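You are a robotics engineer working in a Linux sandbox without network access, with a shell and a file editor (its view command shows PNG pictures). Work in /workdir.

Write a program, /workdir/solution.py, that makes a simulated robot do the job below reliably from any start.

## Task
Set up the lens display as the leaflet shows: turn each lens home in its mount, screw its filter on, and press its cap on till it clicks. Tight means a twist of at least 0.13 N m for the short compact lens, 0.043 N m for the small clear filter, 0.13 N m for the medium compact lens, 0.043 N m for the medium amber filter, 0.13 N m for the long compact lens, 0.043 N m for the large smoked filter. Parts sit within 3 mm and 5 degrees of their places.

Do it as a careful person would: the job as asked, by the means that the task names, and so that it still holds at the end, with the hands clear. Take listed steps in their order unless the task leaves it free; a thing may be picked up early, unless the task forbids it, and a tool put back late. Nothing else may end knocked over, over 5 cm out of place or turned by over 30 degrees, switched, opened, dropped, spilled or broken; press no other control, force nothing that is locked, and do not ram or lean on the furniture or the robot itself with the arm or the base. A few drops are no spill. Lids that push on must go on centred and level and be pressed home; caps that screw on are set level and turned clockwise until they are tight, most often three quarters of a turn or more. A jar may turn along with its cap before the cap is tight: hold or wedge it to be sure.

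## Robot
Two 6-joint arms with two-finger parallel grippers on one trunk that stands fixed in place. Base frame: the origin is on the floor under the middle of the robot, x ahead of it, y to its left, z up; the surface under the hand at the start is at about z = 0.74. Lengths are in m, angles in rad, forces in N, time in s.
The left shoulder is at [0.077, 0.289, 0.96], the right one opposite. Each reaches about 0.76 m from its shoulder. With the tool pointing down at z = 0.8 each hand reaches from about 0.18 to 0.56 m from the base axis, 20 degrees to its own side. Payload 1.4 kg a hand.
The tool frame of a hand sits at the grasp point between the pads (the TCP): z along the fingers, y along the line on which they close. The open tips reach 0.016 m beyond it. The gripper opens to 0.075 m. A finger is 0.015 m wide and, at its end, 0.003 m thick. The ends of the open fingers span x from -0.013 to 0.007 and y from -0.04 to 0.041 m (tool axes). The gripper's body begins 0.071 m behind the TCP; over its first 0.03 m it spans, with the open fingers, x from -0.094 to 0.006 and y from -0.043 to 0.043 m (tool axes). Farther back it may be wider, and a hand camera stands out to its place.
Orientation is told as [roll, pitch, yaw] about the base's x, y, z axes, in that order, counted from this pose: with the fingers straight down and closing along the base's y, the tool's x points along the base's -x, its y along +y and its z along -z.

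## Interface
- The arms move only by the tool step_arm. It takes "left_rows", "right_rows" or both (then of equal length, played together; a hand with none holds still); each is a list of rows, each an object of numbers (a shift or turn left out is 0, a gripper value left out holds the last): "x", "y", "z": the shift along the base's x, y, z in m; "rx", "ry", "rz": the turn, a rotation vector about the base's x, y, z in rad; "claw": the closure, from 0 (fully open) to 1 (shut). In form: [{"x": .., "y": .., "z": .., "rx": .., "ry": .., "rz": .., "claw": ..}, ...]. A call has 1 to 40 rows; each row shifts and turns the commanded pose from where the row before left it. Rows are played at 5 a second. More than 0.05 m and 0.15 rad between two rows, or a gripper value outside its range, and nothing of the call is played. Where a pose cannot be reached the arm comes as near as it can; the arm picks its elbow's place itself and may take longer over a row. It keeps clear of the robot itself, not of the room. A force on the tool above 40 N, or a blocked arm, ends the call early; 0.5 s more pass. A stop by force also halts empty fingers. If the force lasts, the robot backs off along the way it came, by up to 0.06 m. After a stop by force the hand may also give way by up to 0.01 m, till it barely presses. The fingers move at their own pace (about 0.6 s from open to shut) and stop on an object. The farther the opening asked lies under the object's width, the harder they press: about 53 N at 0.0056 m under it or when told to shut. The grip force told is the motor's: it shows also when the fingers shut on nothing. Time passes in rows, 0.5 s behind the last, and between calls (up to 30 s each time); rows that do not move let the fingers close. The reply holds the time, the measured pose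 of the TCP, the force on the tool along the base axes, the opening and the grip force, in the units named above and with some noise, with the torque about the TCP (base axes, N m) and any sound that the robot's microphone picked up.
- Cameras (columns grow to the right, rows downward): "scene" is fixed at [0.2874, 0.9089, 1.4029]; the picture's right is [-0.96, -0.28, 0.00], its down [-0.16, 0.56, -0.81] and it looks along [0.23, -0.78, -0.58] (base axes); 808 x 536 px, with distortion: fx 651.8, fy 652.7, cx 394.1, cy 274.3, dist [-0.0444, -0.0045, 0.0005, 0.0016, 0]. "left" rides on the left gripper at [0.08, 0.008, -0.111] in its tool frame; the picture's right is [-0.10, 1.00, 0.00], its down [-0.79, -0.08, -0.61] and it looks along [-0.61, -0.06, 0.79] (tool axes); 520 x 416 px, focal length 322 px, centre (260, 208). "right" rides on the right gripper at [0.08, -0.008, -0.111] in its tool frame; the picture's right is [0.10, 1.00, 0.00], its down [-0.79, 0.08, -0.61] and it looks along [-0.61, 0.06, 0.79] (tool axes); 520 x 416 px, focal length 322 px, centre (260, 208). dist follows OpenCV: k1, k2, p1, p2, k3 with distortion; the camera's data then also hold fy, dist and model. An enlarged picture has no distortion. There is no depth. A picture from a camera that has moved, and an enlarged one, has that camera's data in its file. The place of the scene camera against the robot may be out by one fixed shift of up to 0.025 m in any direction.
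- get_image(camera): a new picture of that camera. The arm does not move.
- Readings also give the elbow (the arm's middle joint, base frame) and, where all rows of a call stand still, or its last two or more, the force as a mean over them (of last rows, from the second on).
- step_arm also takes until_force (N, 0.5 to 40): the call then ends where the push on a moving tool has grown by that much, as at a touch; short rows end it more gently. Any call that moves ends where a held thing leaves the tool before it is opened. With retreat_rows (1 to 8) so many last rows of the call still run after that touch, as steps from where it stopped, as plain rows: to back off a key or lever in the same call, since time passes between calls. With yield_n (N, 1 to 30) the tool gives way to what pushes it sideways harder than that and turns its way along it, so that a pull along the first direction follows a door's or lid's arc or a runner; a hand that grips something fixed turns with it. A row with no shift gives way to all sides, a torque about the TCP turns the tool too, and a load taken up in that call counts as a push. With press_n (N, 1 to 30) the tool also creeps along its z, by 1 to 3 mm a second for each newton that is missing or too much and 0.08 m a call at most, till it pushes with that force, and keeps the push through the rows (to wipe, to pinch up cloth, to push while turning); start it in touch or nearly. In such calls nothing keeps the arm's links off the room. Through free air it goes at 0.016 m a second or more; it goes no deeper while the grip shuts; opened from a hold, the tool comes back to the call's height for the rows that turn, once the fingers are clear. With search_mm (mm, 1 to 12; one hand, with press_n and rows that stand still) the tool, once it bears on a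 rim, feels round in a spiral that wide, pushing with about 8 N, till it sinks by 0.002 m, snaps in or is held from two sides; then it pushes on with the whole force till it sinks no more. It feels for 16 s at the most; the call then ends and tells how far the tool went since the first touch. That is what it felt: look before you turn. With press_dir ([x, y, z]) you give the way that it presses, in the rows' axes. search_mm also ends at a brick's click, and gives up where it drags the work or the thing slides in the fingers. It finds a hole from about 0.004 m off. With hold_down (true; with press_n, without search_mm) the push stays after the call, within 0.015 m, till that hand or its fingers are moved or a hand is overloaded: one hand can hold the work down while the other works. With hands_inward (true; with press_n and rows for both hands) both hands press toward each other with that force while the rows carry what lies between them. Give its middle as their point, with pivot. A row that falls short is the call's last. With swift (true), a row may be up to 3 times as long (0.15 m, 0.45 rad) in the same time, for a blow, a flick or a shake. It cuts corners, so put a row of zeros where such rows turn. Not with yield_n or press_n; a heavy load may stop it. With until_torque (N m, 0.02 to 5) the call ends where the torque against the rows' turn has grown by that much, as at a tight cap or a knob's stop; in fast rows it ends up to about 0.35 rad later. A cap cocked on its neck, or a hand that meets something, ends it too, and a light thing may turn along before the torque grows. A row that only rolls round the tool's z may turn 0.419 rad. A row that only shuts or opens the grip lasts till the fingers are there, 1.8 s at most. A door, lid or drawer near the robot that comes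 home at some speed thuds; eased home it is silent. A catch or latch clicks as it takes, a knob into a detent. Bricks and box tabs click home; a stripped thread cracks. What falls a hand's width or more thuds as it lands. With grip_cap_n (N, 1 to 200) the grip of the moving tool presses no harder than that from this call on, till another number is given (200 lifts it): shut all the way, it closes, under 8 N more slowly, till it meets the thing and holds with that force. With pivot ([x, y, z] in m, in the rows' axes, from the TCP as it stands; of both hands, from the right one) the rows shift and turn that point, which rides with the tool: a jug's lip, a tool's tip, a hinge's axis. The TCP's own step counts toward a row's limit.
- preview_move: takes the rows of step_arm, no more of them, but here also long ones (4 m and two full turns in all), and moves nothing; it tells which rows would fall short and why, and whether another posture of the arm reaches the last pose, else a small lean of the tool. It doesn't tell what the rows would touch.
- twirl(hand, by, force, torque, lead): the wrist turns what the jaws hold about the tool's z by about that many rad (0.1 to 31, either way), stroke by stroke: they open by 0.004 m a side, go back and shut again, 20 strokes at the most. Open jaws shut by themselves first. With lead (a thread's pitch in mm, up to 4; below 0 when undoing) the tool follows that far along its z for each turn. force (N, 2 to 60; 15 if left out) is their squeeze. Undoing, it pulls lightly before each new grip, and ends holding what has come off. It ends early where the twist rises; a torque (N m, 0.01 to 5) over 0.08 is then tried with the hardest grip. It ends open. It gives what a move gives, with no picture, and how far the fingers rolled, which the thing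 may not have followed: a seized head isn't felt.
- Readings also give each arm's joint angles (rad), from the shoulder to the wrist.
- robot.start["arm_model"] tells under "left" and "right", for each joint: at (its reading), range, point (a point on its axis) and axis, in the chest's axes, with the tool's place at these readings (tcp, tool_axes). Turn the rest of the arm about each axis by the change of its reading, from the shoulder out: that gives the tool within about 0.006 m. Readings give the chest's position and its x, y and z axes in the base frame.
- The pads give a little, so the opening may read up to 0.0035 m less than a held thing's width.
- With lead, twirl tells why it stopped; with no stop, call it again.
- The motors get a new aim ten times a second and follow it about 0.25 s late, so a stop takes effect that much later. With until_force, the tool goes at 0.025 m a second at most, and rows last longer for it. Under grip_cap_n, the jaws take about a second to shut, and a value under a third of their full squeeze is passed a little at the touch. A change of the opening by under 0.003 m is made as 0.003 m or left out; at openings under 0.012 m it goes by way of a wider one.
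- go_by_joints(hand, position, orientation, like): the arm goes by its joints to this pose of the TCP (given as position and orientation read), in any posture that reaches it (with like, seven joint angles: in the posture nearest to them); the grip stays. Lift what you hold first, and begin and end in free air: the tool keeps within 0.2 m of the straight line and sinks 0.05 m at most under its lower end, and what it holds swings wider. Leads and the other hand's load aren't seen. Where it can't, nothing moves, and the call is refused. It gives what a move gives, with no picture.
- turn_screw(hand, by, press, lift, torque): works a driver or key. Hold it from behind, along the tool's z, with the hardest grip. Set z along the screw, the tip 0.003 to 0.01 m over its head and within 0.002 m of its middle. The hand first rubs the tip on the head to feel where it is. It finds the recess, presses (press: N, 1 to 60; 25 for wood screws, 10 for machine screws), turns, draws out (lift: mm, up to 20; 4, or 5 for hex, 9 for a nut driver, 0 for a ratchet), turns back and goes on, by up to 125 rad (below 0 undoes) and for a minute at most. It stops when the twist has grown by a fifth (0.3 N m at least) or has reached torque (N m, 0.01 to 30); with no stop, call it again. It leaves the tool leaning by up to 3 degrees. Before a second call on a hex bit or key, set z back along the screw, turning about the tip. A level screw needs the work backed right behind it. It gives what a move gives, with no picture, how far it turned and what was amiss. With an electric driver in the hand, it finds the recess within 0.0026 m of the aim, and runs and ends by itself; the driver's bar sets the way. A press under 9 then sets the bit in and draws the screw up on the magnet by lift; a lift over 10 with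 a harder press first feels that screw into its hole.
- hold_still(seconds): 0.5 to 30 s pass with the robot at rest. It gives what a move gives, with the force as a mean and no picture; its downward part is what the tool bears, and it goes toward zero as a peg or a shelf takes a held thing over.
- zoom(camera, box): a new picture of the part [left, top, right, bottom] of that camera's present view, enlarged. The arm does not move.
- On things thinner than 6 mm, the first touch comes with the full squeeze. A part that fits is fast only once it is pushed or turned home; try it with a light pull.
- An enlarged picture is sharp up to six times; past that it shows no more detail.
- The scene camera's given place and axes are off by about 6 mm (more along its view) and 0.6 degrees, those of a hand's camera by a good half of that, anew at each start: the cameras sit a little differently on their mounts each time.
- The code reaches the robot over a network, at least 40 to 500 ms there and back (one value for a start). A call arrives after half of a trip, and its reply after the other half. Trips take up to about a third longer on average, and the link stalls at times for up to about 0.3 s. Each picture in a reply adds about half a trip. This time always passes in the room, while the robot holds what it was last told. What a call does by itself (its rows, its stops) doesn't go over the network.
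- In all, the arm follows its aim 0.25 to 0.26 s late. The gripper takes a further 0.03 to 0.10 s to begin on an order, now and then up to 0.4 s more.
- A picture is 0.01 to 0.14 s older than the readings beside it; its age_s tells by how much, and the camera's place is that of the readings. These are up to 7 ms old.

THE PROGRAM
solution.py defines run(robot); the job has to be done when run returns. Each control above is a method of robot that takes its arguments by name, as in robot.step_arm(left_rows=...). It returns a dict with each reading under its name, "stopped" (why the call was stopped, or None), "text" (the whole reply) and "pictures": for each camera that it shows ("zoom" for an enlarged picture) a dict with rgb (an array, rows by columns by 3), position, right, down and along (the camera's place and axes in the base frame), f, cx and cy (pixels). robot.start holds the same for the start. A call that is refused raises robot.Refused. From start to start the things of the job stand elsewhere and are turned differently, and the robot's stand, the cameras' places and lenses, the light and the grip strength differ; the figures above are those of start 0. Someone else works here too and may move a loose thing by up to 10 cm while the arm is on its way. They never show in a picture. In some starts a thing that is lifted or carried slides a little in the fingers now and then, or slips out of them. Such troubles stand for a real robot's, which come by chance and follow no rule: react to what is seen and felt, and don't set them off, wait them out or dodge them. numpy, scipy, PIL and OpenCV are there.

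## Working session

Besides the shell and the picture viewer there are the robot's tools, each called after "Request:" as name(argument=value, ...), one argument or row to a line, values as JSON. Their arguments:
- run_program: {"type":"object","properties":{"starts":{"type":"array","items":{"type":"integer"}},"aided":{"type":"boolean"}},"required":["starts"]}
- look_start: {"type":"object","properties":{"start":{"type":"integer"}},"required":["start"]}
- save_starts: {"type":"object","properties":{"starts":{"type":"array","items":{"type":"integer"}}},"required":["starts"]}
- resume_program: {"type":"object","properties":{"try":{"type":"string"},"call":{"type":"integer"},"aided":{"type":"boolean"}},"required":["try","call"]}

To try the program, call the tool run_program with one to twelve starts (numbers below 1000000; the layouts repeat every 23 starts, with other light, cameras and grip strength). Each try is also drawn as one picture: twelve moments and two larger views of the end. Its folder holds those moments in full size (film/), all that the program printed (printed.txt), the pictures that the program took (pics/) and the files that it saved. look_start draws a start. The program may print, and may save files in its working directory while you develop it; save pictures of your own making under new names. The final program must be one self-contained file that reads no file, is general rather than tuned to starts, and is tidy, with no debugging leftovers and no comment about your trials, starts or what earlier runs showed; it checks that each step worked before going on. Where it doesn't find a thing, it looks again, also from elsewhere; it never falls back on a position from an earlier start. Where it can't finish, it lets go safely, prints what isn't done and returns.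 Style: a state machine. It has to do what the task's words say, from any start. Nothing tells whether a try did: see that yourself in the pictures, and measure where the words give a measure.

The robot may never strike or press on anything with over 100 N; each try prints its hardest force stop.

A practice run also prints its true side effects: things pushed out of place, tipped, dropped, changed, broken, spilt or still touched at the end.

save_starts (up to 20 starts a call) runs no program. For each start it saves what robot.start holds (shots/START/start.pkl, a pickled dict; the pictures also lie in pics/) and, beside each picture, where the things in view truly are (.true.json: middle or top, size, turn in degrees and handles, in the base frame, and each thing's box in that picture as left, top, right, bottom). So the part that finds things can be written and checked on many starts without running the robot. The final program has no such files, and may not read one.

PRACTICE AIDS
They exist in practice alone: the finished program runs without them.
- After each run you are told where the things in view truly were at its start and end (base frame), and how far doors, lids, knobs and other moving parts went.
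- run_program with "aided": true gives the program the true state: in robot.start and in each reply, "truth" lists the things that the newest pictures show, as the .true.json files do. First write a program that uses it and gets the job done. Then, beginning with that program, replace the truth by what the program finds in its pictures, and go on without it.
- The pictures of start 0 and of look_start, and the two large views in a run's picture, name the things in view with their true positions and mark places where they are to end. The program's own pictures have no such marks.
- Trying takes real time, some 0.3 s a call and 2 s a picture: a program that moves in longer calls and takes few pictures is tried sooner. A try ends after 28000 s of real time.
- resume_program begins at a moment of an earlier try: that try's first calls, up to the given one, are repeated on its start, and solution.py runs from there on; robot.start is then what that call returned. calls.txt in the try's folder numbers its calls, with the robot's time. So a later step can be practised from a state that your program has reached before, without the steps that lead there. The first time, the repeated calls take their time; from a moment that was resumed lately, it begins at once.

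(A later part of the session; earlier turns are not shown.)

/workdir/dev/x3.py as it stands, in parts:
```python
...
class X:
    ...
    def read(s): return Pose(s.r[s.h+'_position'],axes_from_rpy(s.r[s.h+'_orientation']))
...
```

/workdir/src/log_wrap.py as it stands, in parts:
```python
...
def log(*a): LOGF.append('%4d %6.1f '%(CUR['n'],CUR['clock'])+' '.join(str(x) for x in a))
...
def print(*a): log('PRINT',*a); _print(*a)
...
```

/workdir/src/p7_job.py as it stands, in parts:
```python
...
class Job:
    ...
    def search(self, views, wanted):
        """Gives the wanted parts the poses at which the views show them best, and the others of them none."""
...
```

```bash
cd /workdir/src; cat p3_*.py
```

```text
# ---------------------------------------------------------------------------------------------------------------
# The things of the job
# ---------------------------------------------------------------------------------------------------------------

def cylinder_distance(points, radius, low, high):
    out = length(points[..., :2]) - radius
    over = np.abs(points[..., 2] - (low + high) / 2) - (high - low) / 2
    return np.hypot(np.maximum(out, 0), np.maximum(over, 0)) + np.minimum(np.maximum(out, over), 0)


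class Solid:
    """A thing that the hand must keep clear of."""

    @staticmethod
    def penalty(fingers, body):
        """The cost of coming this near with the fingers and with the rest of the hand."""
        return lack(fingers, 0.003, 0.012) + lack(body, 0.006, 0.03)


class Part(Solid):
    """A round part. Its origin is the middle of its front face and its z points out of that face.

    Each kind tells how far behind that face it is gripped (`bite`), how deep it goes into its seat (`entry`), how
    high it may stand and still count as entered (`proud`) and, if it is turned, the torque that halts a stroke
    (`twist`) and the range of turn within which it must come tight.
    """
    is_round = True

    def __init__(self, name, radius, height, weight, cylinders):
        self.name, self.radius, self.height, self.weight, self.cylinders = name, radius, height, weight, cylinders
        self.pose = None
        self.base = self.rider = None
        self.lifted = self.seated = self.done = False
        self.turned = 0

    @property
    def middle(self):
        return self.pose @ (UP * -self.height / 2)

    def distance(self, points):
        return cylinder_distance((points - self.pose.p) @ self.pose.R, self.radius, -self.height, 0)

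    def lens(self):
        """The lens that this part is, or belongs on."""
        return self.base.lens() if isinstance(self.base, Part) else self

    def riders(self):
        """The parts that sit on this one."""
        return [self.rider, *self.rider.riders()] if self.rider and self.rider.seated else []

    def hull(self):
        """Points on the rims of the part, in its own frame."""
        (barrel, shoulder, _), (foot, _, _) = self.cylinders[-2:]
        rims = (self.radius, 0), (barrel, shoulder), (foot, -self.height)
        return np.concatenate([spokes(10) * r + UP * z for r, z in rims])

    def resting_height(self, axis):
        """Height of the origin when the part stands on the table with its axis this way."""
        return TABLE + max(r * length(axis[:2]) - z * axis[2] for r, low, high in self.cylinders for z in (low, high))

    @staticmethod
    def grip(heading, lean, depth):
        """Tool poses in the part's frame. `depth` behind the front face lies the middle of the pads or, in a
        shallow grip, the lowest corner of the fingertips."""
        heading, lean, depth = np.broadcast_arrays(heading, lean, depth)
        shallow, R = depth < 0.0085, tool_axes(heading, lean)
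        x = -0.002 + shallow * 0.005 * np.minimum(lean / (35 * DEG), 1)
        pad = np.stack([x, 0 * x, np.where(shallow, Fingers.TIP, 0.005)], -1)
        height = shallow * (0.0065 - x) * np.sin(lean) - depth
        return Pose(np.multiply.outer(height, UP) - (R @ pad[..., None])[..., 0], R)


class Lens(Part):
    """A dark barrel with a coloured band near its front and a bayonet at its rear."""
    BAND = (-0.00695, -0.00195)
    entry, slack, proud, least_turn, most_turn, twist = 0.006, 0, 0.003, 25 * DEG, 200 * DEG, 0.17

    def __init__(self, name, radius, height, colour):
        knurl, rear = -(height - 0.006) / 2, 0.0078 - height
        self.barrel = [(radius - 0.0011, self.BAND[1], 0), (radius, *self.BAND),
                       (radius, knurl, self.BAND[0]), (radius - 0.0007, rear, knurl)]
        super().__init__(name, radius, height, 25 * height, self.barrel + [(0.017, -height, rear)])
        self.colour, self.bite = colour, min(height / 3, 0.02)

    def edges(self, eye):
        band = [circle(self.radius + out, z, UP * up, self.colour).where(facing(eye, self.radius, z) > 0.12)
                for z, out, up in zip(self.BAND, (0.0001, -0.0005), (1, -1))]
        cylinders, top = list(self.cylinders), 0
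        for disc in self.riders():
            top += disc.rise + disc.slack
            cylinders += [(r, low + top, high + top) for r, low, high in disc.cylinders[:-1]]
        outline = silhouette(cylinders, eye)
        mirrors_table = not self.lifted and length(eye) < 0.2 and unit(eye)[2] > 0.7
        lowest = self.BAND[0] - 0.001 if mirrors_table else -self.height
        edges = band + [outline.where((length(outline.points[:, :2]) > 0.02) & (outline.points[:, 2] > lowest))]
        if self.seated:
            deck = Rail.DECK - Rail.FLOOR - self.height
            ring = circle(Rail.RING, deck, -SPOKES, self.colour)
            solid = [(r + 0.0004, low, high) for r, low, high in cylinders + [(Rail.COLLAR, deck, deck + 0.008)]]
            edges.append(ring.where(~meets(eye, ring.points, Pose(), solid)))
        return edges

    def seat(self):
        """Where the lens belongs, on its rail."""
        return self.base.mount(self.colour).shifted(UP * self.height)

    def matches(self, fit):
        """A fair fit with its band, or a very good one of the outline alone: seen end on, the band is faint."""
        banded = fit.count(self.colour) >= 0.4 * fit.sought.get(self.colour, 0) - 4
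        return (banded and fit.share() > (0.4 if self.lifted else 0.5) and fit.count() > 45
                or fit.share("light") > 0.72 and fit.count("light") > 45)


class Disc(Part):
    """A filter or a cap: a thin ring to grip, with a thread or a plug under it."""

    def __init__(self, name, radius, ring, plug, bevel):
        face = [(radius - bevel, -bevel, 0)] if bevel else []
        super().__init__(name, radius, ring + plug, 0.1,
                         face + [(radius, -ring, -bevel), (radius - 0.002, -ring - plug, -ring)])
        self.entry = plug

    def edges(self, eye):
        return [silhouette(self.cylinders, eye)]

    def seat(self):
        """Where the disc belongs: `rise` above the front of its base."""
        return Pose(self.base.pose.p + UP * self.rise)

    def matches(self, fit):
        return fit.share() > 0.45 and fit.count() > 22


class Filter(Disc):
    """A dark ring with a glass in it and a thread under it."""
    rise, bite, proud, least_turn, most_turn, twist = 0.008, 0.005, 0.003, 270 * DEG, 1250 * DEG, 0.1

    def __init__(self, name, radius, glass):
        super().__init__(name, radius, 0.0073, 0.0022, 0)
        self.glass = glass
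        self.bores = [(radius - 0.0018, 0), (radius - 0.00365, -0.0032), (radius - 0.00365, -self.height)]

    @property
    def slack(self):
        """How far it stands proud before it is screwed down."""
        return 0 if self.done else 0.0013

    def edges(self, eye):
        """The outline and, where light from the table comes through the glass, the edge of that bright window."""
        edges = super().edges(eye)
        on_lens = self.pose is not None and self.pose.p[2] > TABLE + 0.04 and (self.seated or not self.lifted)
        if self.glass != "smoked" and not on_lens and eye[2] > 0.01:
            for radius, z in self.bores:
                rim = circle(radius, z, -SPOKES, "amber" if self.glass == "amber" else "light")
                open_view = [length((eye + (rim.points - eye) * (level - eye[2]) / (z - eye[2]))[:, :2]) < bore
                             for bore, level in self.bores if level != z]
                edges.append(rim.where(np.all(open_view, 0)))
        return edges


class Cap(Disc):
    """A dark, lettered disc that snaps into its filter."""
    rise, bite, slack, proud = 0.007, 0.0045, 0, 0.0045

    def __init__(self, name, radius):
        super().__init__(name, radius, 0.007, 0.002, 0.001)


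class Rail(Solid):
    """Three mounts in a row. The origin is on the table under the middle one and x runs along the row."""
    name = "lens display rail"
    SPACING, DECK, FLOOR, TOP = 0.0929, 0.0156, 0.018, 0.0232
    RING, COLLAR, BORE = 0.0292, 0.0242, 0.0188
    HALF_SIZE = np.array([0.145, 0.056, DECK])
    cylinders, is_round = (), False

    def __init__(self):
        self.pose, self.colours = None, ()

    def centre(self, colour):
        return X * self.SPACING * (self.colours.index(colour) - 1)

    def mount(self, colour):
        return Pose(self.pose @ (self.centre(colour) + UP * self.FLOOR))

    def edges(self, eye):
        edges = []
        for colour in self.colours:
            centre = self.centre(colour)
            ring = circle(self.RING, self.DECK, -SPOKES, colour, centre)
            open_view = ~meets(eye, ring.points, Pose(centre), [(self.COLLAR + 0.0015, self.DECK, self.TOP)])
            near = facing(eye, self.COLLAR, self.TOP, centre) > 0
            edges += [ring.where(open_view),
                      circle(self.COLLAR, self.TOP, SPOKES, colour, centre).where(open_view),
                      circle(self.BORE, self.TOP, SPOKES, "light", centre).where(near)]
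        return edges

    def distance(self, points):
        points = np.abs((points - self.pose.p) @ self.pose.R)
        beyond = points - self.HALF_SIZE
        from_mount = points - np.multiply.outer(points[..., 0] > self.SPACING / 2, X * self.SPACING)
        return np.minimum(length(np.maximum(beyond, 0)) + np.minimum(beyond.max(-1), 0),
                          cylinder_distance(from_mount, self.COLLAR, 0, self.TOP))

    def matches(self, fit):
        return fit.share() > 0.45 and max(fit.count(colour) for colour in self.colours) > 20


def make_things():
    """The rail, and the parts in the leaflet's order."""
    rail = Rail()
    lenses = [Lens("short lens", 0.025, 0.040, "yellow"), Lens("medium lens", 0.027, 0.054, "green"),
              Lens("long lens", 0.029, 0.078, "blue")]
    filters = [Filter("clear filter", 0.0208, "clear"), Filter("amber filter", 0.0243, "amber"),
               Filter("smoked filter", 0.0273, "smoked")]
    caps = [Cap("small cap", 0.0212), Cap("medium cap", 0.0247), Cap("large cap", 0.0277)]
    for lens, glass, cap in zip(lenses, filters, caps):
        lens.base, glass.base, cap.base = rail, lens, glass
        lens.rider, glass.rider = glass, cap
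    return rail, lenses + filters + caps


class Bore:
    """The dark hole of a mount, against which a lens's outline does not show."""
    cylinders = [(Rail.BORE + 0.0005, 0.005, 0.0055)]

    def __init__(self, pose):
        self.pose = pose


class Table:
    @staticmethod
    def distance(points):
        return points[..., 2] - TABLE

    @staticmethod
    def penalty(fingers, body):
        return lack(fingers, 0.001, 0.003) + 2 * lack(body, 0.01, 0.045)


class Leaflet:
    """The leaning wall that stands for the leaflet at the back of the table."""

    @staticmethod
    def distance(points):
        return np.maximum(0.65 + 0.4 * (points[..., 2] - TABLE) - points[..., 0], np.abs(points[..., 1] - 0.15) - 0.25)

    @staticmethod
    def penalty(fingers, body):
        return 20 * np.maximum(-body, 0)


class Stand(Solid):
    """The plate that carries the arms. It overhangs the near edge of the table."""

    @staticmethod
    def distance(points):
        beyond = np.abs(points - [0.05, 0, 0.868]) - [0.13, 0.455, 0.027]
        return length(np.maximum(beyond, 0)) + np.minimum(beyond.max(-1), 0)


ROOM = (Table, Leaflet, Stand)


class Fingers:
    """The gripper in its tool frame at a given opening."""
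    TIP, is_round = 0.016, False
    FRONT = np.array([[0.0065, 0.0032, 0.014], [0.0065, 0.0043, 0.008], [0.0065, 0.0057, 0], [0.0065, 0.0073, -0.008],
                      [0.0065, 0.0093, -0.016], [0.0065, 0.0154, -0.03], [0.0065, 0.0227, -0.045],
                      [0.0065, 0.034, -0.066]])
    BACK = np.array([[-0.0065, 0, 0.0135], [-0.0188, 0.0001, 0], [-0.0325, 0.0011, -0.015], [-0.0459, 0.002, -0.03],
                     [-0.078, 0.003, -0.066]])
    END = np.array([[-0.004, 0.0003, TIP], [0.004, 0.0003, TIP], [0.0065, 0.001, TIP], [0.0065, 0.002, TIP]])
    HEEL = np.array([[-0.094, 0.01, -0.049], [-0.094, -0.015, -0.049]])

    def __init__(self, gap):
        self.gap = gap

    def placed(self, points, side):
        return (points + Y * self.gap / 2) * [1, side, 1]

    def edges(self, eye):
        edges = []
        for side in (-1, 1):
            for corners, count, rise in ((self.FRONT[:6], 40, Y * side), (self.BACK[:4], 30, -Y * side),
                                         (self.END[:2], 8, -Y * side), (self.END[2:], 6, UP)):
                along = np.concatenate([[0], np.cumsum(length(np.diff(corners, axis=0)))])
                points = np.stack([np.interp(np.linspace(0, along[-1], count), along, c) for c in corners.T], 1)
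                points = self.placed(points, side)
                edges.append(Edges(points, unit(np.gradient(points, axis=0)), rise, "light"))
        return edges

    def screens(self, margin):
        """Convex point sets that cover the gripper as its camera sees it."""
        tip = np.concatenate([self.END, self.FRONT[:5], self.BACK[:3], self.FRONT[4:5] * [1, 0, 1]])
        root = np.concatenate([self.FRONT[4:], self.BACK[2:], self.FRONT[4:] * [1, 0, 1]])
        body = np.stack(grid([-0.094, 0.008], [-0.06, 0.06], [-0.085, -0.062]), 1)
        pad = np.concatenate([np.eye(3), -np.eye(3)])[:, None] * margin
        return [(points + pad).reshape(-1, 3)
                for points in [body] + [self.placed(piece, side) for piece in (tip, root) for side in (-1, 1)]]

    def points(self):
        """Points on the fingers' edges."""
        corners = np.concatenate([self.END[[0, 3]], self.FRONT[[2, 4, 5, 6, 7]], self.BACK[1:], self.HEEL])
        return np.concatenate([self.placed(corners, side) for side in (-1, 1)])
```

```bash
cd /workdir/src; cat p4_*.py; cat sm.py pm.py fv.py
```

```text
# ---------------------------------------------------------------------------------------------------------------
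# Finding things whose place is not known
# ---------------------------------------------------------------------------------------------------------------

WORK_AREA = ((0.16, 0.88), (-0.7, 0.95))
COLOURS = ("yellow", "green", "blue")
LEVEL = (0.01, 0.01, 0.006, 0.02, 0.02, 0.1)
LOOSE = (0.015, 0.015, 0.008, 0.2, 0.2, 0.2)


def in_work_area(point):
    return all(low < value < high for value, (low, high) in zip(point, WORK_AREA))


def plan_view(view, z, step):
    """A level grid of points over the work area at this height, with their pixels and whether these show."""
    xs, ys = (np.arange(low, high, step) for low, high in WORK_AREA)
    points = np.stack(grid(xs, ys, [z]), 1).reshape(len(xs), len(ys), 3)
    uv = view.project(points)
    return points, uv, view.shows(uv)


def peaks(score, floor, apart, count):
    """Indices of the highest local maxima of a map."""
    score = np.float32(score)
    where = np.argwhere((score >= cv2.dilate(score, np.ones((apart, apart), np.uint8))) & (score > floor))
    return sorted(map(tuple, where), key=lambda index: -score[index])[:count]


def find_rail(view, rail):
    """Looks for coloured rings at the mounts' spacing. Gives a fit and the order of the colours, or None."""
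    step = 0.002
    points, uv, shown = plan_view(view, TABLE + rail.DECK + 0.002, step)
    radius = np.hypot(*np.mgrid[-21:22, -21:22]) * step
    on, off = (radius > 0.023) & (radius < 0.031), (radius < 0.016) | ((radius > 0.036) & (radius < 0.042))
    rings = {}
    for colour in COLOURS:
        score = cv2.filter2D(view.sample(view.tint(colour), uv) * shown, -1, on / on.sum() - 2 * off / off.sum())
        rings[colour] = [points[index] for index in peaks(score, 0.12, 21, 3)]
    best = None
    for first, second in itertools.combinations(COLOURS, 2):
        third, = set(COLOURS) - {first, second}
        for a, b in itertools.product(rings[first], rings[second]):
            spaces = round(length(b - a) / rail.SPACING)
            if spaces not in (1, 2) or abs(length(b - a) - spaces * rail.SPACING) > 0.012:
                continue
            choices = ([((first, third, second), (a + b) / 2)] if spaces == 2 else
                       [((first, second, third), b), ((third, first, second), a)])
            for colours, middle in choices:
                trial = Rail()
                trial.colours = colours
                pose = Pose([*middle[:2], TABLE], turn(UP, math.atan2(*(b - a)[1::-1])))
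                fit = fit_pose([view], trial, pose, (0.004, 0.003, 0.002, 0.001), LEVEL)
                counts = sorted(fit.count(colour) for colour in colours)
                all_three = trial.matches(fit) and counts[0] > 8 and counts[1] > 20
                if all_three and (best is None or fit.count() > best[0].count()):
                    best = fit, colours
    return best


def lens_attitudes():
    """Upright, leaning, lying and upside down."""
    return [UP, *(UP * 0.94 + spokes(6) * 0.34), *spokes(24), -UP]


def match_lens(view, lens, pixel, others):
    """The best fit of the lens with the visible arc of its coloured band about this pixel."""
    guesses, ray = [], unit(view.at_height(pixel, TABLE) - view.camera.p)
    for axis in lens_attitudes():
        across = unit(axis * (ray @ axis) - ray)
        arc = across * 0.78 * lens.radius + axis * np.mean(lens.BAND)
        pose = pointing(view.at_height(pixel, lens.resting_height(axis) + arc[2]) - arc, axis)
        guesses.append(slide(view, lens, pose, 0.7 * lens.radius, others))
    fits = []
    for _, pose in sorted(guesses, key=lambda guess: -guess[0])[:4]:
        pose = Pose(view.at_height(view.project(pose.p), lens.resting_height(pose.axis)), pose.R)
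        fits.append(fit_pose([view], lens, pose, (0.005, 0.003, 0.002, 0.001), LOOSE, others))
    return max(fits, key=lambda fit: fit.count() * fit.share() + fit.count(lens.colour))


def band_pixels(view, lens, rail, others):
    """The middles of the patches that have the colour of the lens's band, apart from the mounts."""
    mask = np.uint8(view.tint(lens.colour) > 0.4)
    _, _, stats, middles = cv2.connectedComponentsWithStats(mask)
    pixels = []
    for index in 1 + np.argsort(-stats[1:, cv2.CC_STAT_AREA])[:12]:
        pixel = middles[index] + 0.5
        place = view.at_height(pixel, TABLE + rail.DECK)
        area = stats[index, cv2.CC_STAT_AREA] / view.scale(place) ** 2
        on_mount = rail.pose is not None and length(place - rail.mount(lens.colour).p) < 0.034
        covered = any(meets(view.camera.p, place[None], other.pose, other.cylinders, True)[0] for other in others)
        if in_work_area(view.at_height(pixel, TABLE + 0.04)) and 2e-5 < area < 2e-3 and not on_mount and not covered:
            pixels.append(pixel)
    return pixels[:4]


def face_of(view, disc, pose):
    """What the middle of a disc looks like: its brightness, its amber tint and how much lettering it has."""
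    points = np.stack(grid(*[np.arange(-0.016, 0.0161, 0.0005)] * 2, [-0.001]), 1)
    uv = view.project(pose @ points[length(points) < 0.62 * disc.radius])
    uv = uv[view.shows(uv)]
    if len(uv) < 800:
        return None
    light = view.maps["light"]
    size = 2 * int(0.002 * view.scale(pose.p)) + 3
    marks = cv2.morphologyEx(light, cv2.MORPH_TOPHAT, np.ones((size, size), np.uint8))
    level = np.median(view.sample(light, uv))
    return level, view.sample(view.tint("amber"), uv).mean(), np.percentile(view.sample(marks, uv), 90) / (level + 0.05)


def looks_like(view, disc, pose):
    """Whether the face at this pose is that of this kind of disc; None if too little of it shows."""
    face = face_of(view, disc, pose)
    if face is None:
        return None
    level, amber, lettering = face
    if isinstance(disc, Cap):
        return bool(amber < 0.3 < lettering)
    return bool({"amber": amber > 0.3, "clear": max(amber, lettering) < 0.3 and level > 0.24,
                 "smoked": max(amber, lettering) < 0.3 and level < 0.4}[disc.glass])


def dark_rings(view, radius, z, others):
    """Places where a dark ring of this radius may lie with its top at this height."""
    points, uv, shown = plan_view(view, z, 0.002)
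    light = view.maps["light"]
    dark = np.float32((view.sample(light, uv) < 0.6) & shown)
    rim = np.abs(np.hypot(*np.mgrid[-15:16, -15:16]) * 0.002 - radius + 0.002) < 0.001
    likely = cv2.filter2D(dark, -1, rim / rim.sum()) > 0.6
    centres, out = points[likely][:, None], spokes(32)
    lower = UP * 0.0065 * (((view.camera.p - centres) * out).sum(2, keepdims=True) > 0)
    inner, outer = (view.project(centres + out * (radius + by) - lower) for by in (-0.0015, 0.0018))
    low, high = view.sample(light, inner), view.sample(light, outer)
    score = np.zeros(likely.shape)
    score[likely] = (np.clip((high - low) / (high + 0.05), -0.1, 0.3) * view.shows(outer)).mean(1)
    places = [points[index] for index in peaks(score, 0.09, 11, 14)]
    return [place for place in places
            if not any(meets(view.camera.p, place[None], other.pose, other.cylinders, True)[0] for other in others)]


def find_discs(view, discs, others):
    """Fits for those of the discs that lie face up in the view; of two on one place, the better one."""
    found = []
    for disc in discs:
        for place in dark_rings(view, disc.radius, TABLE + 0.019, others):
            if looks_like(view, disc, Pose(place)):
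                pose = slide(view, disc, Pose(place), 0.004, others)[1]
                fit = fit_pose([view], disc, pose, (0.002, 0.0015, 0.001), LEVEL, others)
                if disc.matches(fit) and looks_like(view, disc, fit.pose):
                    found.append((disc, fit))
    return [(disc, fit) for disc, fit in found
            if not any(length(rival.pose.p - fit.pose.p) < 0.03 and rival.share() > fit.share() for _, rival in found)]


class Clutter:
    """All of the table that the views do not show bare, taken to be as high as the boards that the parts come on.

    `spots` are places well inside the bare stretches, leaving out those of the neighbouring tables.
    """
    STEP, HEIGHT = 0.004, 0.016

    def __init__(self, views):
        bare, marked = False, False
        for view in views:
            points, uv, shown = plan_view(view, TABLE, self.STEP)
            shown &= (view.sample(cv2.dilate(view.blind, np.ones((11, 11))), uv) < 0.5) & (view.scale(points) > 550)
            light = view.maps["light"]
            contrast = cv2.morphologyEx(light, cv2.MORPH_GRADIENT, np.ones((5, 5))) / (light + 0.1)
            bare |= shown & (view.sample(light, uv) > 0.6)
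            marked |= shown & (view.sample(contrast, uv) > 0.25)
        stretches = cv2.connectedComponents(np.uint8(bare & ~marked), connectivity=4)[1]
        own = (stretches > 0) & np.isin(stretches, stretches[np.abs(points[..., 1]) < 0.4])
        self.corner = points[0, 0, :2]
        self.room = cv2.distanceTransform(np.pad(np.uint8(own), 1), cv2.DIST_L2, 5)[1:-1, 1:-1] * self.STEP
        points, room = points[::10, ::10].reshape(-1, 3), self.room[::10, ::10].ravel()
        self.spots = points[(room > 0.055) & (points[:, 0] > 0.26) & (points[:, 0] < 0.59)]

    def distance(self, points):
        cell = np.clip(np.int32((points[..., :2] - self.corner) / self.STEP + 0.5), 0, np.array(self.room.shape) - 1)
        beside, over = self.room[cell[..., 0], cell[..., 1]], points[..., 2] - TABLE - self.HEIGHT
        return np.hypot(beside, np.maximum(over, 0))

    @staticmethod
    def penalty(fingers, body):
        return 2 * np.maximum(1 - body / 0.02, 0)
"""sm.py RUN [starts] [part regex]: per part summary"""
import sys,re,glob
run=int(sys.argv[1]); st=sys.argv[2].split(',') if len(sys.argv)>2 and sys.argv[2]!='-' else None; pat=sys.argv[3] if len(sys.argv)>3 else '.'
for d in sorted(glob.glob(f'/workdir/runs/{run:03d}_start*'),key=lambda d:int(d.split('start')[1])):
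    s=d.split('start')[1]
    if st and s not in st: continue
    out={}; part=None; strokes=[]; state=None
    for l in open(d+'/log.txt'):
        m=re.search(r'== (\w+) (\w+ (?:lens|filter|cap))',l)
        if m:
            state=m[1]
            if state!='next_part':
                part=m[2]; o=out.setdefault(part,dict(t0=int(l.split()[0]),ev=[],st=[]))
                c={'pick':'P','set_down':'D','insert':'I','withdraw':'w','roll':'R','recover':'!','inspect':'?','find':'f','tighten':'T','press_on':'p','find_display':'F','put_aside':'A','let_go':'L','centre':'C','push_home':'H'}.get(state,'')
                o['ev'].append(c)
        if part is None: continue
        o['t1']=int(l.split()[0]) if l.split() and l.split()[0].isdigit() else o['t1']
        m=re.search(r'stroke (-?\d+) of',l)
        if m: o['st'].append(int(m[1]))
        if 'heard' in l: o['ev'].append('<'+re.search(r'heard: (\w+)',l)[1]+'>')
        if 'left the tool' in l and state!='tighten': o['ev'].append('<LEFT>')
    for p,o in out.items():
        if re.search(pat,p): print(s,p,'%d-%d'%(o['t0'],o['t1']),''.join(o['ev'])[:70],*([sum(x%360 if x<-20 else x for x in o['st']),o['st']] if o['st'] else []))
"""pm.py 038_start107 t0 t1 [max] : montage of the program's pictures between two times"""
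import sys,glob,cv2,os,re
sys.path.append('/workdir/dev'); from mont import mont
run,t0,t1=sys.argv[1],float(sys.argv[2]),float(sys.argv[3]); mx=int(sys.argv[4]) if len(sys.argv)>4 else 12
C=[l.split() for l in open(f'/workdir/runs/{run}/calls.txt')]; C=[c for c in C if c[3] in('zoom','get_image')]
fs=[f for n,f in sorted((int(os.path.basename(f).split('_')[0]),f) for f in glob.glob(f'/workdir/runs/{run}/pics/*.png')) if n]
assert len(fs)==len(C),(len(fs),len(C))
fs=[(c,f) for c,f in zip(C,fs) if t0<=float(c[1])<=t1]; print(len(fs),[(c[0],os.path.basename(f)[:-4]) for c,f in fs[:mx]]); fs=fs[:mx]
mont([cv2.resize(cv2.imread(f),(390,312)) for n,f in fs],'/workdir/v/a.png',4,1.0,[f'{os.path.basename(f)[:-4]} c{c[0]} {c[1]}s' for c,f in fs])
"""fv.py RUN idx,idx,... [cols] : draws logged fits"""
from dv import *
import zlib
def unplain(o,memo):
    if id(o) in memo: return memo[id(o)]
    if isinstance(o,dict) and '__cls' in o:
        x=object.__new__(globals()[o['__cls']]); memo[id(o)]=x
        for k,v in o.items():
            if k!='__cls': setattr(x,k,unplain(v,memo))
        return x
    if isinstance(o,list): return [unplain(x,memo) for x in o]
    if isinstance(o,tuple): return tuple(unplain(x,memo) for x in o)
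    return o
_C={}
def fits(run):
    if run not in _C:
        a,b=run.split('_'); _C.clear(); _C[run]=pickle.load(open(f'/workdir/runs/{int(a):03d}_start{b}/fits.pkl','rb'))
    return _C[run]
def load(run,i):
    F=fits(run)['fits'][i]; j=unplain(pickle.loads(F['job']),{})
    v=View(dict(rgb=cv2.imdecode(F['jpg'],1),f=F['f'],cx=F['centre'][0],cy=F['centre'][1]),Pose(*F['camera']),F['white'],F['screens'])
    sh=j.rail if F['shape']==j.rail.name else next(p for p in j.parts if p.name==F['shape'])
    return F,j,v,sh
def state(run,n,st): return unplain(pickle.loads(fits(run)['snap'][n,st]),{})
if __name__=='__main__':
    ims=[];lab=[]; raw='raw' in sys.argv
    for a in sys.argv[1:]:
        if ':' not in a: continue
        run,idx=a.split(':')
        for i in idx.split(','):
            F,j,v,sh=load(run,int(i)); oth=[p for p in j.parts if p.pose is not None and not (isinstance(sh,Lens) and p in sh.riders())]
            im=draw(v,[] if F['fit'] is None or raw else [(sh,Pose(*F['fit']))],others=oth,blind=not raw)
            ims.append(cv2.resize(im,(520,416))); lab.append(f"{run}#{i} {F['shape']} {F['ok']}")
    mont(ims,'../v/a.png',min(3,len(ims)),1.0,lab)
```

```bash
cd /workdir/src; python sm.py 41 136; grep -n "clear filter" ../runs/041_start136/log.txt | sed -n 1,70p | cut -c1-170; cat ../runs/041_start136/printed.txt | tail -30 | cut -c1-150; ls ../runs/041_start136 ../runs/ | tail -30
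```

```text
136 short lens 80-147 fPIT 95 [75, 20]
136 medium lens 147-218 fPIT 80 [70, 10]
136 long lens 218-767 fR!fRR!fR!fR!fRRfRRR!fRR!fRR!fRRPDPIwIT 85 [75, 10]
136 clear filter 767-1410 PI<LEFT>!f!fPI<LEFT><LEFT>!f!f!f!
136 amber filter 1410-1550 PI<LEFT>!fPIT 760 [180, 180, 180, 180, 30, 10]
136 smoked filter 1550-1731 PI<LEFT>!fPIT 745 [185, 185, 185, 180, 10]
136 medium cap 1731-1812 PI<thud><LEFT>!fPIp<snap>
136 large cap 1812-1942 PI<LEFT>!fPIp?CH<snap>
8:  80   94.3     clear filter [469.3 -203.1 751.9][-0.01  0.02  1.  ] true [464.0 -193.0 759.0] tilt 0 yaw -84.0
517: 767 1120.3 == plan clear filter left [469.3 -203.1 751.9] true [464.0 -193.0 759.0] tilt 0 yaw -84.0
519: 767 1120.3 == pick clear filter left [469.3 -203.1 751.9] true [464.0 -193.0 759.0] tilt 0 yaw -84.0
521: 773 1131.1     match#75 clear filter  OK 0.95 139 d [-13.9 7.3 3.3] tilt 0.7
524: 779 1136.5     match#76 clear filter  OK 0.90 130 d [0.6 -1.5 0.1] tilt 0.8
527: 784 1142.3 == insert clear filter right [456.0 -197.3 755.3] true [461.0 -194.0 803.0] tilt 1 yaw -84.0
529: 786 1145.0 PRINT clear filter: the right arm was stopped on its way (test: the held thing left the tool)
530: 786 1145.0 == recover clear filter right [452.5 -196.3 801.1] true [459.0 -166.0 756.0] tilt 17 yaw -80.0
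531: 789 1148.1 == find clear filter right [451.4 -148.6 818.6] true [459.0 -166.0 756.0] tilt 17 yaw -80.0
532: 793 1151.1     search#77 clear filter nowhere true [459.0 -166.0 756.0] tilt 17 yaw -80.0
533: 797 1155.5     search#78 clear filter nowhere true [459.0 -166.0 756.0] tilt 17 yaw -80.0
534: 801 1159.8     search#79 clear filter nowhere true [459.0 -166.0 756.0] tilt 17 yaw -80.0
535: 805 1163.8     search#80 clear filter nowhere true [459.0 -166.0 756.0] tilt 17 yaw -80.0
536: 809 1167.7     search#81 clear filter nowhere true [459.0 -166.0 756.0] tilt 17 yaw -80.0
537: 813 1171.5     search#82 clear filter nowhere true [459.0 -166.0 756.0] tilt 17 yaw -80.0
538: 817 1175.5     search#83 clear filter nowhere true [459.0 -166.0 756.0] tilt 17 yaw -80.0
539: 821 1179.9     search#84 clear filter nowhere true [459.0 -166.0 756.0] tilt 17 yaw -80.0
540: 825 1183.9     search#85 clear filter [435.5 -169.5 756.4][-0.  0.  1.] true [459.0 -166.0 756.0] tilt 17 yaw -80.0
541: 829 1189.0     search#86 clear filter nowhere true [459.0 -166.0 756.0] tilt 17 yaw -80.0
542: 833 1193.3     search#87 clear filter nowhere true [459.0 -166.0 756.0] tilt 17 yaw -80.0
543: 837 1198.4     search#88 clear filter nowhere true [459.0 -166.0 756.0] tilt 17 yaw -80.0
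544: 841 1202.5     search#89 clear filter [562.8 389.8 757.4][-0.   -0.01  1.  ] true [459.0 -166.0 756.0] tilt 17 yaw -80.0
545: 847 1212.7     search#90 clear filter nowhere true [459.0 -166.0 756.0] tilt 17 yaw -80.0
546: 851 1217.2     search#91 clear filter nowhere true [459.0 -166.0 756.0] tilt 17 yaw -80.0
548: 856 1225.7     search#92 clear filter nowhere true [459.0 -166.0 756.0] tilt 17 yaw -80.0
550: 861 1233.6     search#93 clear filter nowhere true [459.0 -166.0 756.0] tilt 17 yaw -80.0
551: 865 1237.4     search#94 clear filter nowhere true [459.0 -166.0 756.0] tilt 17 yaw -80.0
552: 869 1241.2     search#95 clear filter [533.8 363.2 757.3][-0.02 -0.    1.  ] true [459.0 -166.0 756.0] tilt 17 yaw -80.0
553: 873 1245.9     search#96 clear filter nowhere true [459.0 -166.0 756.0] tilt 17 yaw -80.0
554: 877 1250.3     search#97 clear filter nowhere true [459.0 -166.0 756.0] tilt 17 yaw -80.0
555: 881 1254.9     search#98 clear filter nowhere true [459.0 -166.0 756.0] tilt 17 yaw -80.0
556: 885 1258.6     search#99 clear filter nowhere true [459.0 -166.0 756.0] tilt 17 yaw -80.0
557: 889 1262.5     search#100 clear filter nowhere true [459.0 -166.0 756.0] tilt 17 yaw -80.0
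558: 893 1266.8     search#101 clear filter nowhere true [459.0 -166.0 756.0] tilt 17 yaw -80.0
559: 897 1270.8     search#102 clear filter nowhere true [459.0 -166.0 756.0] tilt 17 yaw -80.0
560: 901 1274.6     search#103 clear filter nowhere true [459.0 -166.0 756.0] tilt 17 yaw -80.0
561: 905 1278.6     search#104 clear filter [817.0 171.9 753.1][ 0.01 -0.    1.  ] true [459.0 -166.0 756.0] tilt 17 yaw -80.0
562: 909 1284.5     search#105 clear filter nowhere true [459.0 -166.0 756.0] tilt 17 yaw -80.0
563: 913 1288.4     search#106 clear filter nowhere true [459.0 -166.0 756.0] tilt 17 yaw -80.0
564: 917 1294.1     search#107 clear filter nowhere true [459.0 -166.0 756.0] tilt 17 yaw -80.0
565: 921 1298.2     search#108 clear filter nowhere true [459.0 -166.0 756.0] tilt 17 yaw -80.0
566: 924 1303.9     search#109 clear filter [559.4 375.4 757.3][-0.01 -0.02  1.  ] true [459.0 -166.0 756.0] tilt 17 yaw -80.0
567: 928 1309.6     search#110 clear filter nowhere true [459.0 -166.0 756.0] tilt 17 yaw -80.0
568: 932 1314.1     search#111 clear filter nowhere true [459.0 -166.0 756.0] tilt 17 yaw -80.0
569: 932 1314.1 PRINT clear filter: it is not to be seen
570: 932 1314.1 == recover clear filter left [559.4 375.4 757.3] true [459.0 -166.0 756.0] tilt 17 yaw -80.0
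571: 935 1333.8 == find clear filter left [559.4 375.4 757.3] true [459.0 -166.0 756.0] tilt 17 yaw -80.0
573: 939 1338.0     search#112 clear filter nowhere true [459.0 -166.0 756.0] tilt 17 yaw -80.0
574: 943 1342.4     search#113 clear filter nowhere true [459.0 -166.0 756.0] tilt 17 yaw -80.0
575: 947 1348.8     search#114 clear filter nowhere true [459.0 -166.0 756.0] tilt 17 yaw -80.0
576: 951 1352.6     search#115 clear filter nowhere true [459.0 -166.0 756.0] tilt 17 yaw -80.0
577: 955 1356.4     search#116 clear filter [535.5 363.2 755.6][-0.02 -0.    1.  ] true [459.0 -166.0 756.0] tilt 17 yaw -80.0
578: 959 1361.2     search#117 clear filter nowhere true [459.0 -166.0 756.0] tilt 17 yaw -80.0
579: 963 1365.6     search#118 clear filter nowhere true [459.0 -166.0 756.0] tilt 17 yaw -80.0
580: 967 1370.2     search#119 clear filter nowhere true [459.0 -166.0 756.0] tilt 17 yaw -80.0
581: 971 1373.9     search#120 clear filter [493.8 295.8 751.1][0.01 0.   1.  ] true [459.0 -166.0 756.0] tilt 17 yaw -80.0
582: 975 1379.1     search#121 clear filter [593.1 434.4 748.6][0.   0.01 1.  ] true [459.0 -166.0 756.0] tilt 17 yaw -80.0
583: 975 1379.1 == plan clear filter left [593.1 434.4 748.6] true [459.0 -166.0 756.0] tilt 17 yaw -80.0
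585: 975 1379.1 == pick clear filter left [593.1 434.4 748.6] true [459.0 -166.0 756.0] tilt 17 yaw -80.0
586: 979 1383.4     match#122 clear filter  OK 0.49 74 d [5.3 5.7 0.7] tilt 1.4
588: 984 1387.8     match#123 clear filter  OK 0.50 76 d [-2.3 -0.9 4.6] tilt 1.4
591: 991 1395.3 == insert clear filter left [596.0 439.3 753.9] true [459.0 -166.0 756.0] tilt 17 yaw -80.0
593: 992 1401.5 PRINT clear filter: the left arm was stopped on its way (stopped in row 23 (left hand): the held thing left the tool; the commanded pose is now the measur
594: 992 1401.5 == recover clear filter left [588.0 436.0 785.7] true [459.0 -166.0 756.0] tilt 17 yaw -80.0
595: 995 1404.8 == find clear filter left [453.7 173.5 879.2] true [459.0 -166.0 756.0] tilt 17 yaw -80.0
596: 999 1408.4     search#124 clear filter nowhere true [459.0 -166.0 756.0] tilt 17 yaw -80.0
597:1003 1412.8     search#125 clear filter nowhere true [459.0 -166.0 756.0] tilt 17 yaw -80.0
598:1007 1418.2     search#126 clear filter nowhere true [459.0 -166.0 756.0] tilt 17 yaw -80.0
599:1011 1422.0     search#127 clear filter nowhere true [459.0 -166.0 756.0] tilt 17 yaw -80.0
600:1015 1425.9     search#128 clear filter [547.1 231.5 757.6][-0.01  0.    1.  ] true [459.0 -166.0 756.0] tilt 17 yaw -80.0
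long lens: no arm can take it where it is
long lens: no arm can take it where it is
long lens: no arm can take it where it is
long lens: no arm can take it where it is
long lens: no arm can take it where it is
long lens: the hand does not get to its place
long lens: no arm can take it where it is
clear filter: the right arm was stopped on its way (test: the held thing left the tool)
clear filter: it is not to be seen
clear filter: the left arm was stopped on its way (stopped in row 23 (left hand): the held thing left the tool; the commanded pose is now the measured
clear filter: it is not to be seen
clear filter: it is not to be seen
clear filter: it is not to be seen
amber filter: the left arm was stopped on its way (test: the held thing left the tool)
smoked filter: the left arm was stopped on its way (test: the held thing left the tool)
medium cap: the right arm was stopped on its way (test: the held thing left the tool)
large cap: the left arm was stopped on its way (test: the held thing left the tool)
Not done: clear filter, small cap
038_start103
038_start104
038_start105
038_start106
038_start107
038_start108
038_start109
038_start110
038_start111
039_start105
039_start107
039_start111
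040_start105
041_start115
041_start116
041_start120
041_start130
041_start133
041_start136

../runs/041_start136:
calls.txt
film
film.png
fits.pkl
log.txt
pics
printed.txt
solution.py
survey.pkl
```

```bash
cd /workdir/src; cat > st_disc.py <<'E'
import re,glob,numpy as np,collections
R=collections.defaultdict(list)
for d in sorted(glob.glob('/workdir/runs/0[34]*_start*')):
    if int(d.split('/')[-1][:3])<30: continue
    try: L=open(d+'/log.txt').read().split('\n')
    except: continue
    st=None;k=0
    for l in L:
        m=re.search(r'== (\w+) ',l)
        if m: st=m[1];k=0
        m=re.search(r'match#(\d+) (\w+ (?:filter|cap))\s+(OK|NO|\S+) ([\d.]+) (\d+)',l)
        if m and st=='pick':
            R[k,m[2]].append((float(m[4]),int(m[5]),d.split('/')[-1],m[1],m[3])); k+=1
for key in sorted(R):
    if key[0]<2:
        v=sorted(R[key]); print(key,len(v),np.percentile([x[0] for x in v],[5,50]).round(2),[(x[0],x[1],x[2][1:3]+x[2][9:],x[3]) for x in v[:5]])
E
python st_disc.py
```

```text
(0, 'amber filter') 46 [0.82 0.9 ] [(0.81, 103, '41116', '80'), (0.81, 109, '41133', '147'), (0.81, 116, '41115', '319'), (0.83, 129, '3443', '78'), (0.84, 122, '41120', '181')]
(0, 'clear filter') 59 [0.42 0.92] [(0.33, 50, '41115', '154'), (0.34, 51, '41115', '216'), (0.37, 56, '41115', '111'), (0.42, 42, '3312', '45'), (0.48, 72, '41120', '145')]
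(0, 'large cap') 47 [0.83 0.92] [(0.7, 65, '41133', '192'), (0.8, 74, '41120', '216'), (0.83, 80, '321', '77'), (0.84, 74, '328', '64'), (0.84, 80, '3415', '85')]
(0, 'medium cap') 55 [0.85 0.91] [(0.81, 76, '3315', '70'), (0.84, 78, '329', '63'), (0.85, 79, '326', '53'), (0.85, 80, '3415', '71'), (0.85, 82, '41116', '298')]
(0, 'small cap') 58 [0.32 0.93] [(0.0, 0, '3313', '65'), (0.23, 22, '41116', '291'), (0.29, 28, '41116', '289'), (0.32, 31, '41116', '287'), (0.39, 36, '41116', '285')]
(0, 'smoked filter') 69 [0.36 0.91] [(0.32, 24, '41115', '343'), (0.33, 27, '41115', '330'), (0.34, 30, '41116', '175'), (0.36, 30, '41115', '339'), (0.37, 28, '41115', '346')]
(1, 'amber filter') 46 [0.69 0.86] [(0.68, 93, '3120', '101'), (0.68, 106, '3431', '61'), (0.69, 106, '333', '47'), (0.7, 98, '41116', '78'), (0.7, 109, '328', '41')]
(1, 'clear filter') 54 [0.7  0.91] [(0.42, 64, '41120', '146'), (0.5, 76, '41136', '123'), (0.63, 85, '41116', '71'), (0.73, 103, '3428', '32'), (0.74, 98, '321', '41')]
(1, 'large cap') 47 [0.75 0.91] [(0.52, 48, '41133', '193'), (0.73, 67, '3415', '86'), (0.74, 69, '3315', '76'), (0.77, 70, '3214', '93'), (0.77, 72, '3439', '64')]
(1, 'medium cap') 55 [0.79 0.89] [(0.76, 69, '3432', '72'), (0.76, 72, '3412', '66'), (0.78, 74, '3312', '113'), (0.8, 74, '3314', '69'), (0.8, 74, '41116', '299')]
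(1, 'small cap') 50 [0.79 0.9 ] [(0.46, 44, '41116', '294'), (0.7, 74, '3313', '71'), (0.79, 53, '3412', '61'), (0.8, 77, '41116', '277'), (0.81, 58, '332', '58')]
(1, 'smoked filter') 57 [0.65 0.9 ] [(0.37, 22, '41115', '349'), (0.49, 29, '41115', '355'), (0.51, 37, '41130', '88'), (0.68, 42, '41115', '358'), (0.7, 56, '3431', '68')]
```

```bash
cd /workdir/src; sed -n 583,680p ../runs/041_start136/log.txt | grep -v "nowhere" | cut -c1-190; ls ../runs/041_start136/film
```

```text
 975 1379.1 == plan clear filter left [593.1 434.4 748.6] true [459.0 -166.0 756.0] tilt 17 yaw -80.0
 975 1379.1    move left lean 20 cost 0.6 seat spots 82
 975 1379.1 == pick clear filter left [593.1 434.4 748.6] true [459.0 -166.0 756.0] tilt 17 yaw -80.0
 979 1383.4     match#122 clear filter  OK 0.49 74 d [5.3 5.7 0.7] tilt 1.4
 981 1385.2     settle [-1.5 -0.4 0.7] -> [-1.6 -0.9 -0.3] rot 0.5 calls 1
 984 1387.8     match#123 clear filter  OK 0.50 76 d [-2.3 -0.9 4.6] tilt 1.4
 989 1391.8     settle [1.5 1.3 0.3] -> [0.2 -0.6 -0.3] rot 0.3 calls 5
 990 1393.2     grip [44.3] 30.3 moved [-0.1 0.7 0.3]
 991 1395.3 == insert clear filter left [596.0 439.3 753.9] true [459.0 -166.0 756.0] tilt 17 yaw -80.0
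 992 1401.5       ! stopped in row 23 (left hand): the held thing left the tool; the commanded pose is now the measured one []
 992 1401.5 PRINT clear filter: the left arm was stopped on its way (stopped in row 23 (left hand): the held thing left the tool; the commanded pose is now the measured one)
 992 1401.5 == recover clear filter left [588.0 436.0 785.7] true [459.0 -166.0 756.0] tilt 17 yaw -80.0
 995 1404.8 == find clear filter left [453.7 173.5 879.2] true [459.0 -166.0 756.0] tilt 17 yaw -80.0
1015 1425.9     search#128 clear filter [547.1 231.5 757.6][-0.01  0.    1.  ] true [459.0 -166.0 756.0] tilt 17 yaw -80.0
1027 1440.0     search#131 clear filter [384.7 208.6 749.3][ 0.   -0.01  1.  ] true [459.0 -166.0 756.0] tilt 17 yaw -80.0
1059 1473.6     search#139 clear filter [816.0 171.9 754.2][0. 0. 1.] true [459.0 -166.0 756.0] tilt 17 yaw -80.0
1061 1478.4     sync moved [0.6 -0.2 -2.1] lead [ 0.4  1.5 -1.3 -0.2  0.4 -0. ] [ 0.3  1.1 -0.9 -0.2  0.2 -0. ]
1063 1480.5     rest calls 2 [0.8 -0.3 0.2]
1110 1533.7     search#151 clear filter [438.8 -175.4 756.9][-0.01 -0.    1.  ] true [459.0 -166.0 756.0] tilt 17 yaw -80.0
1129 1556.7     search#156 clear filter [566.8 256.8 752.6][-0.    0.01  1.  ] true [459.0 -166.0 756.0] tilt 17 yaw -80.0
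1139 1569.2 PRINT clear filter: it is not to be seen
1139 1569.2 == recover clear filter left [566.8 256.8 752.6] true [459.0 -166.0 756.0] tilt 17 yaw -80.0
1142 1587.6 == find clear filter left [566.8 256.8 752.6] true [459.0 -166.0 756.0] tilt 17 yaw -80.0
1162 1609.8     search#163 clear filter [546.9 231.4 757.3][-0.01  0.01  1.  ] true [459.0 -166.0 756.0] tilt 17 yaw -80.0
1216 1670.9     search#176 clear filter [449.8 -165.1 755.8][-0.    0.01  1.  ] true [459.0 -166.0 756.0] tilt 17 yaw -80.0
1259 1719.0     search#187 clear filter [566.7 256.8 752.6][-0.    0.01  1.  ] true [459.0 -166.0 756.0] tilt 17 yaw -80.0
1269 1731.4 PRINT clear filter: it is not to be seen
1269 1731.4 == recover clear filter left [566.7 256.8 752.6] true [459.0 -166.0 756.0] tilt 17 yaw -80.0
1272 1751.4 == find clear filter left [566.7 256.8 752.6] true [459.0 -166.0 756.0] tilt 17 yaw -80.0
1278 1759.1     sync moved [1.5 -1.2 3.5] lead [ 0.4 -0.7 -0.9  0.5  0.6  0.4] [ 0.3 -0.6 -0.2  0.2  0.5  0.3]
1284 1766.0     search#192 clear filter [377.3 207.6 756.1][-0.  0.  1.] true [459.0 -166.0 756.0] tilt 17 yaw -80.0
00_0s.png
01_50s.png
02_139s.png
03_232s.png
04_363s.png
05_560s.png
06_866s.png
07_1072s.png
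08_1331s.png
09_1638s.png
10_2139s.png
11_2635s.png
```

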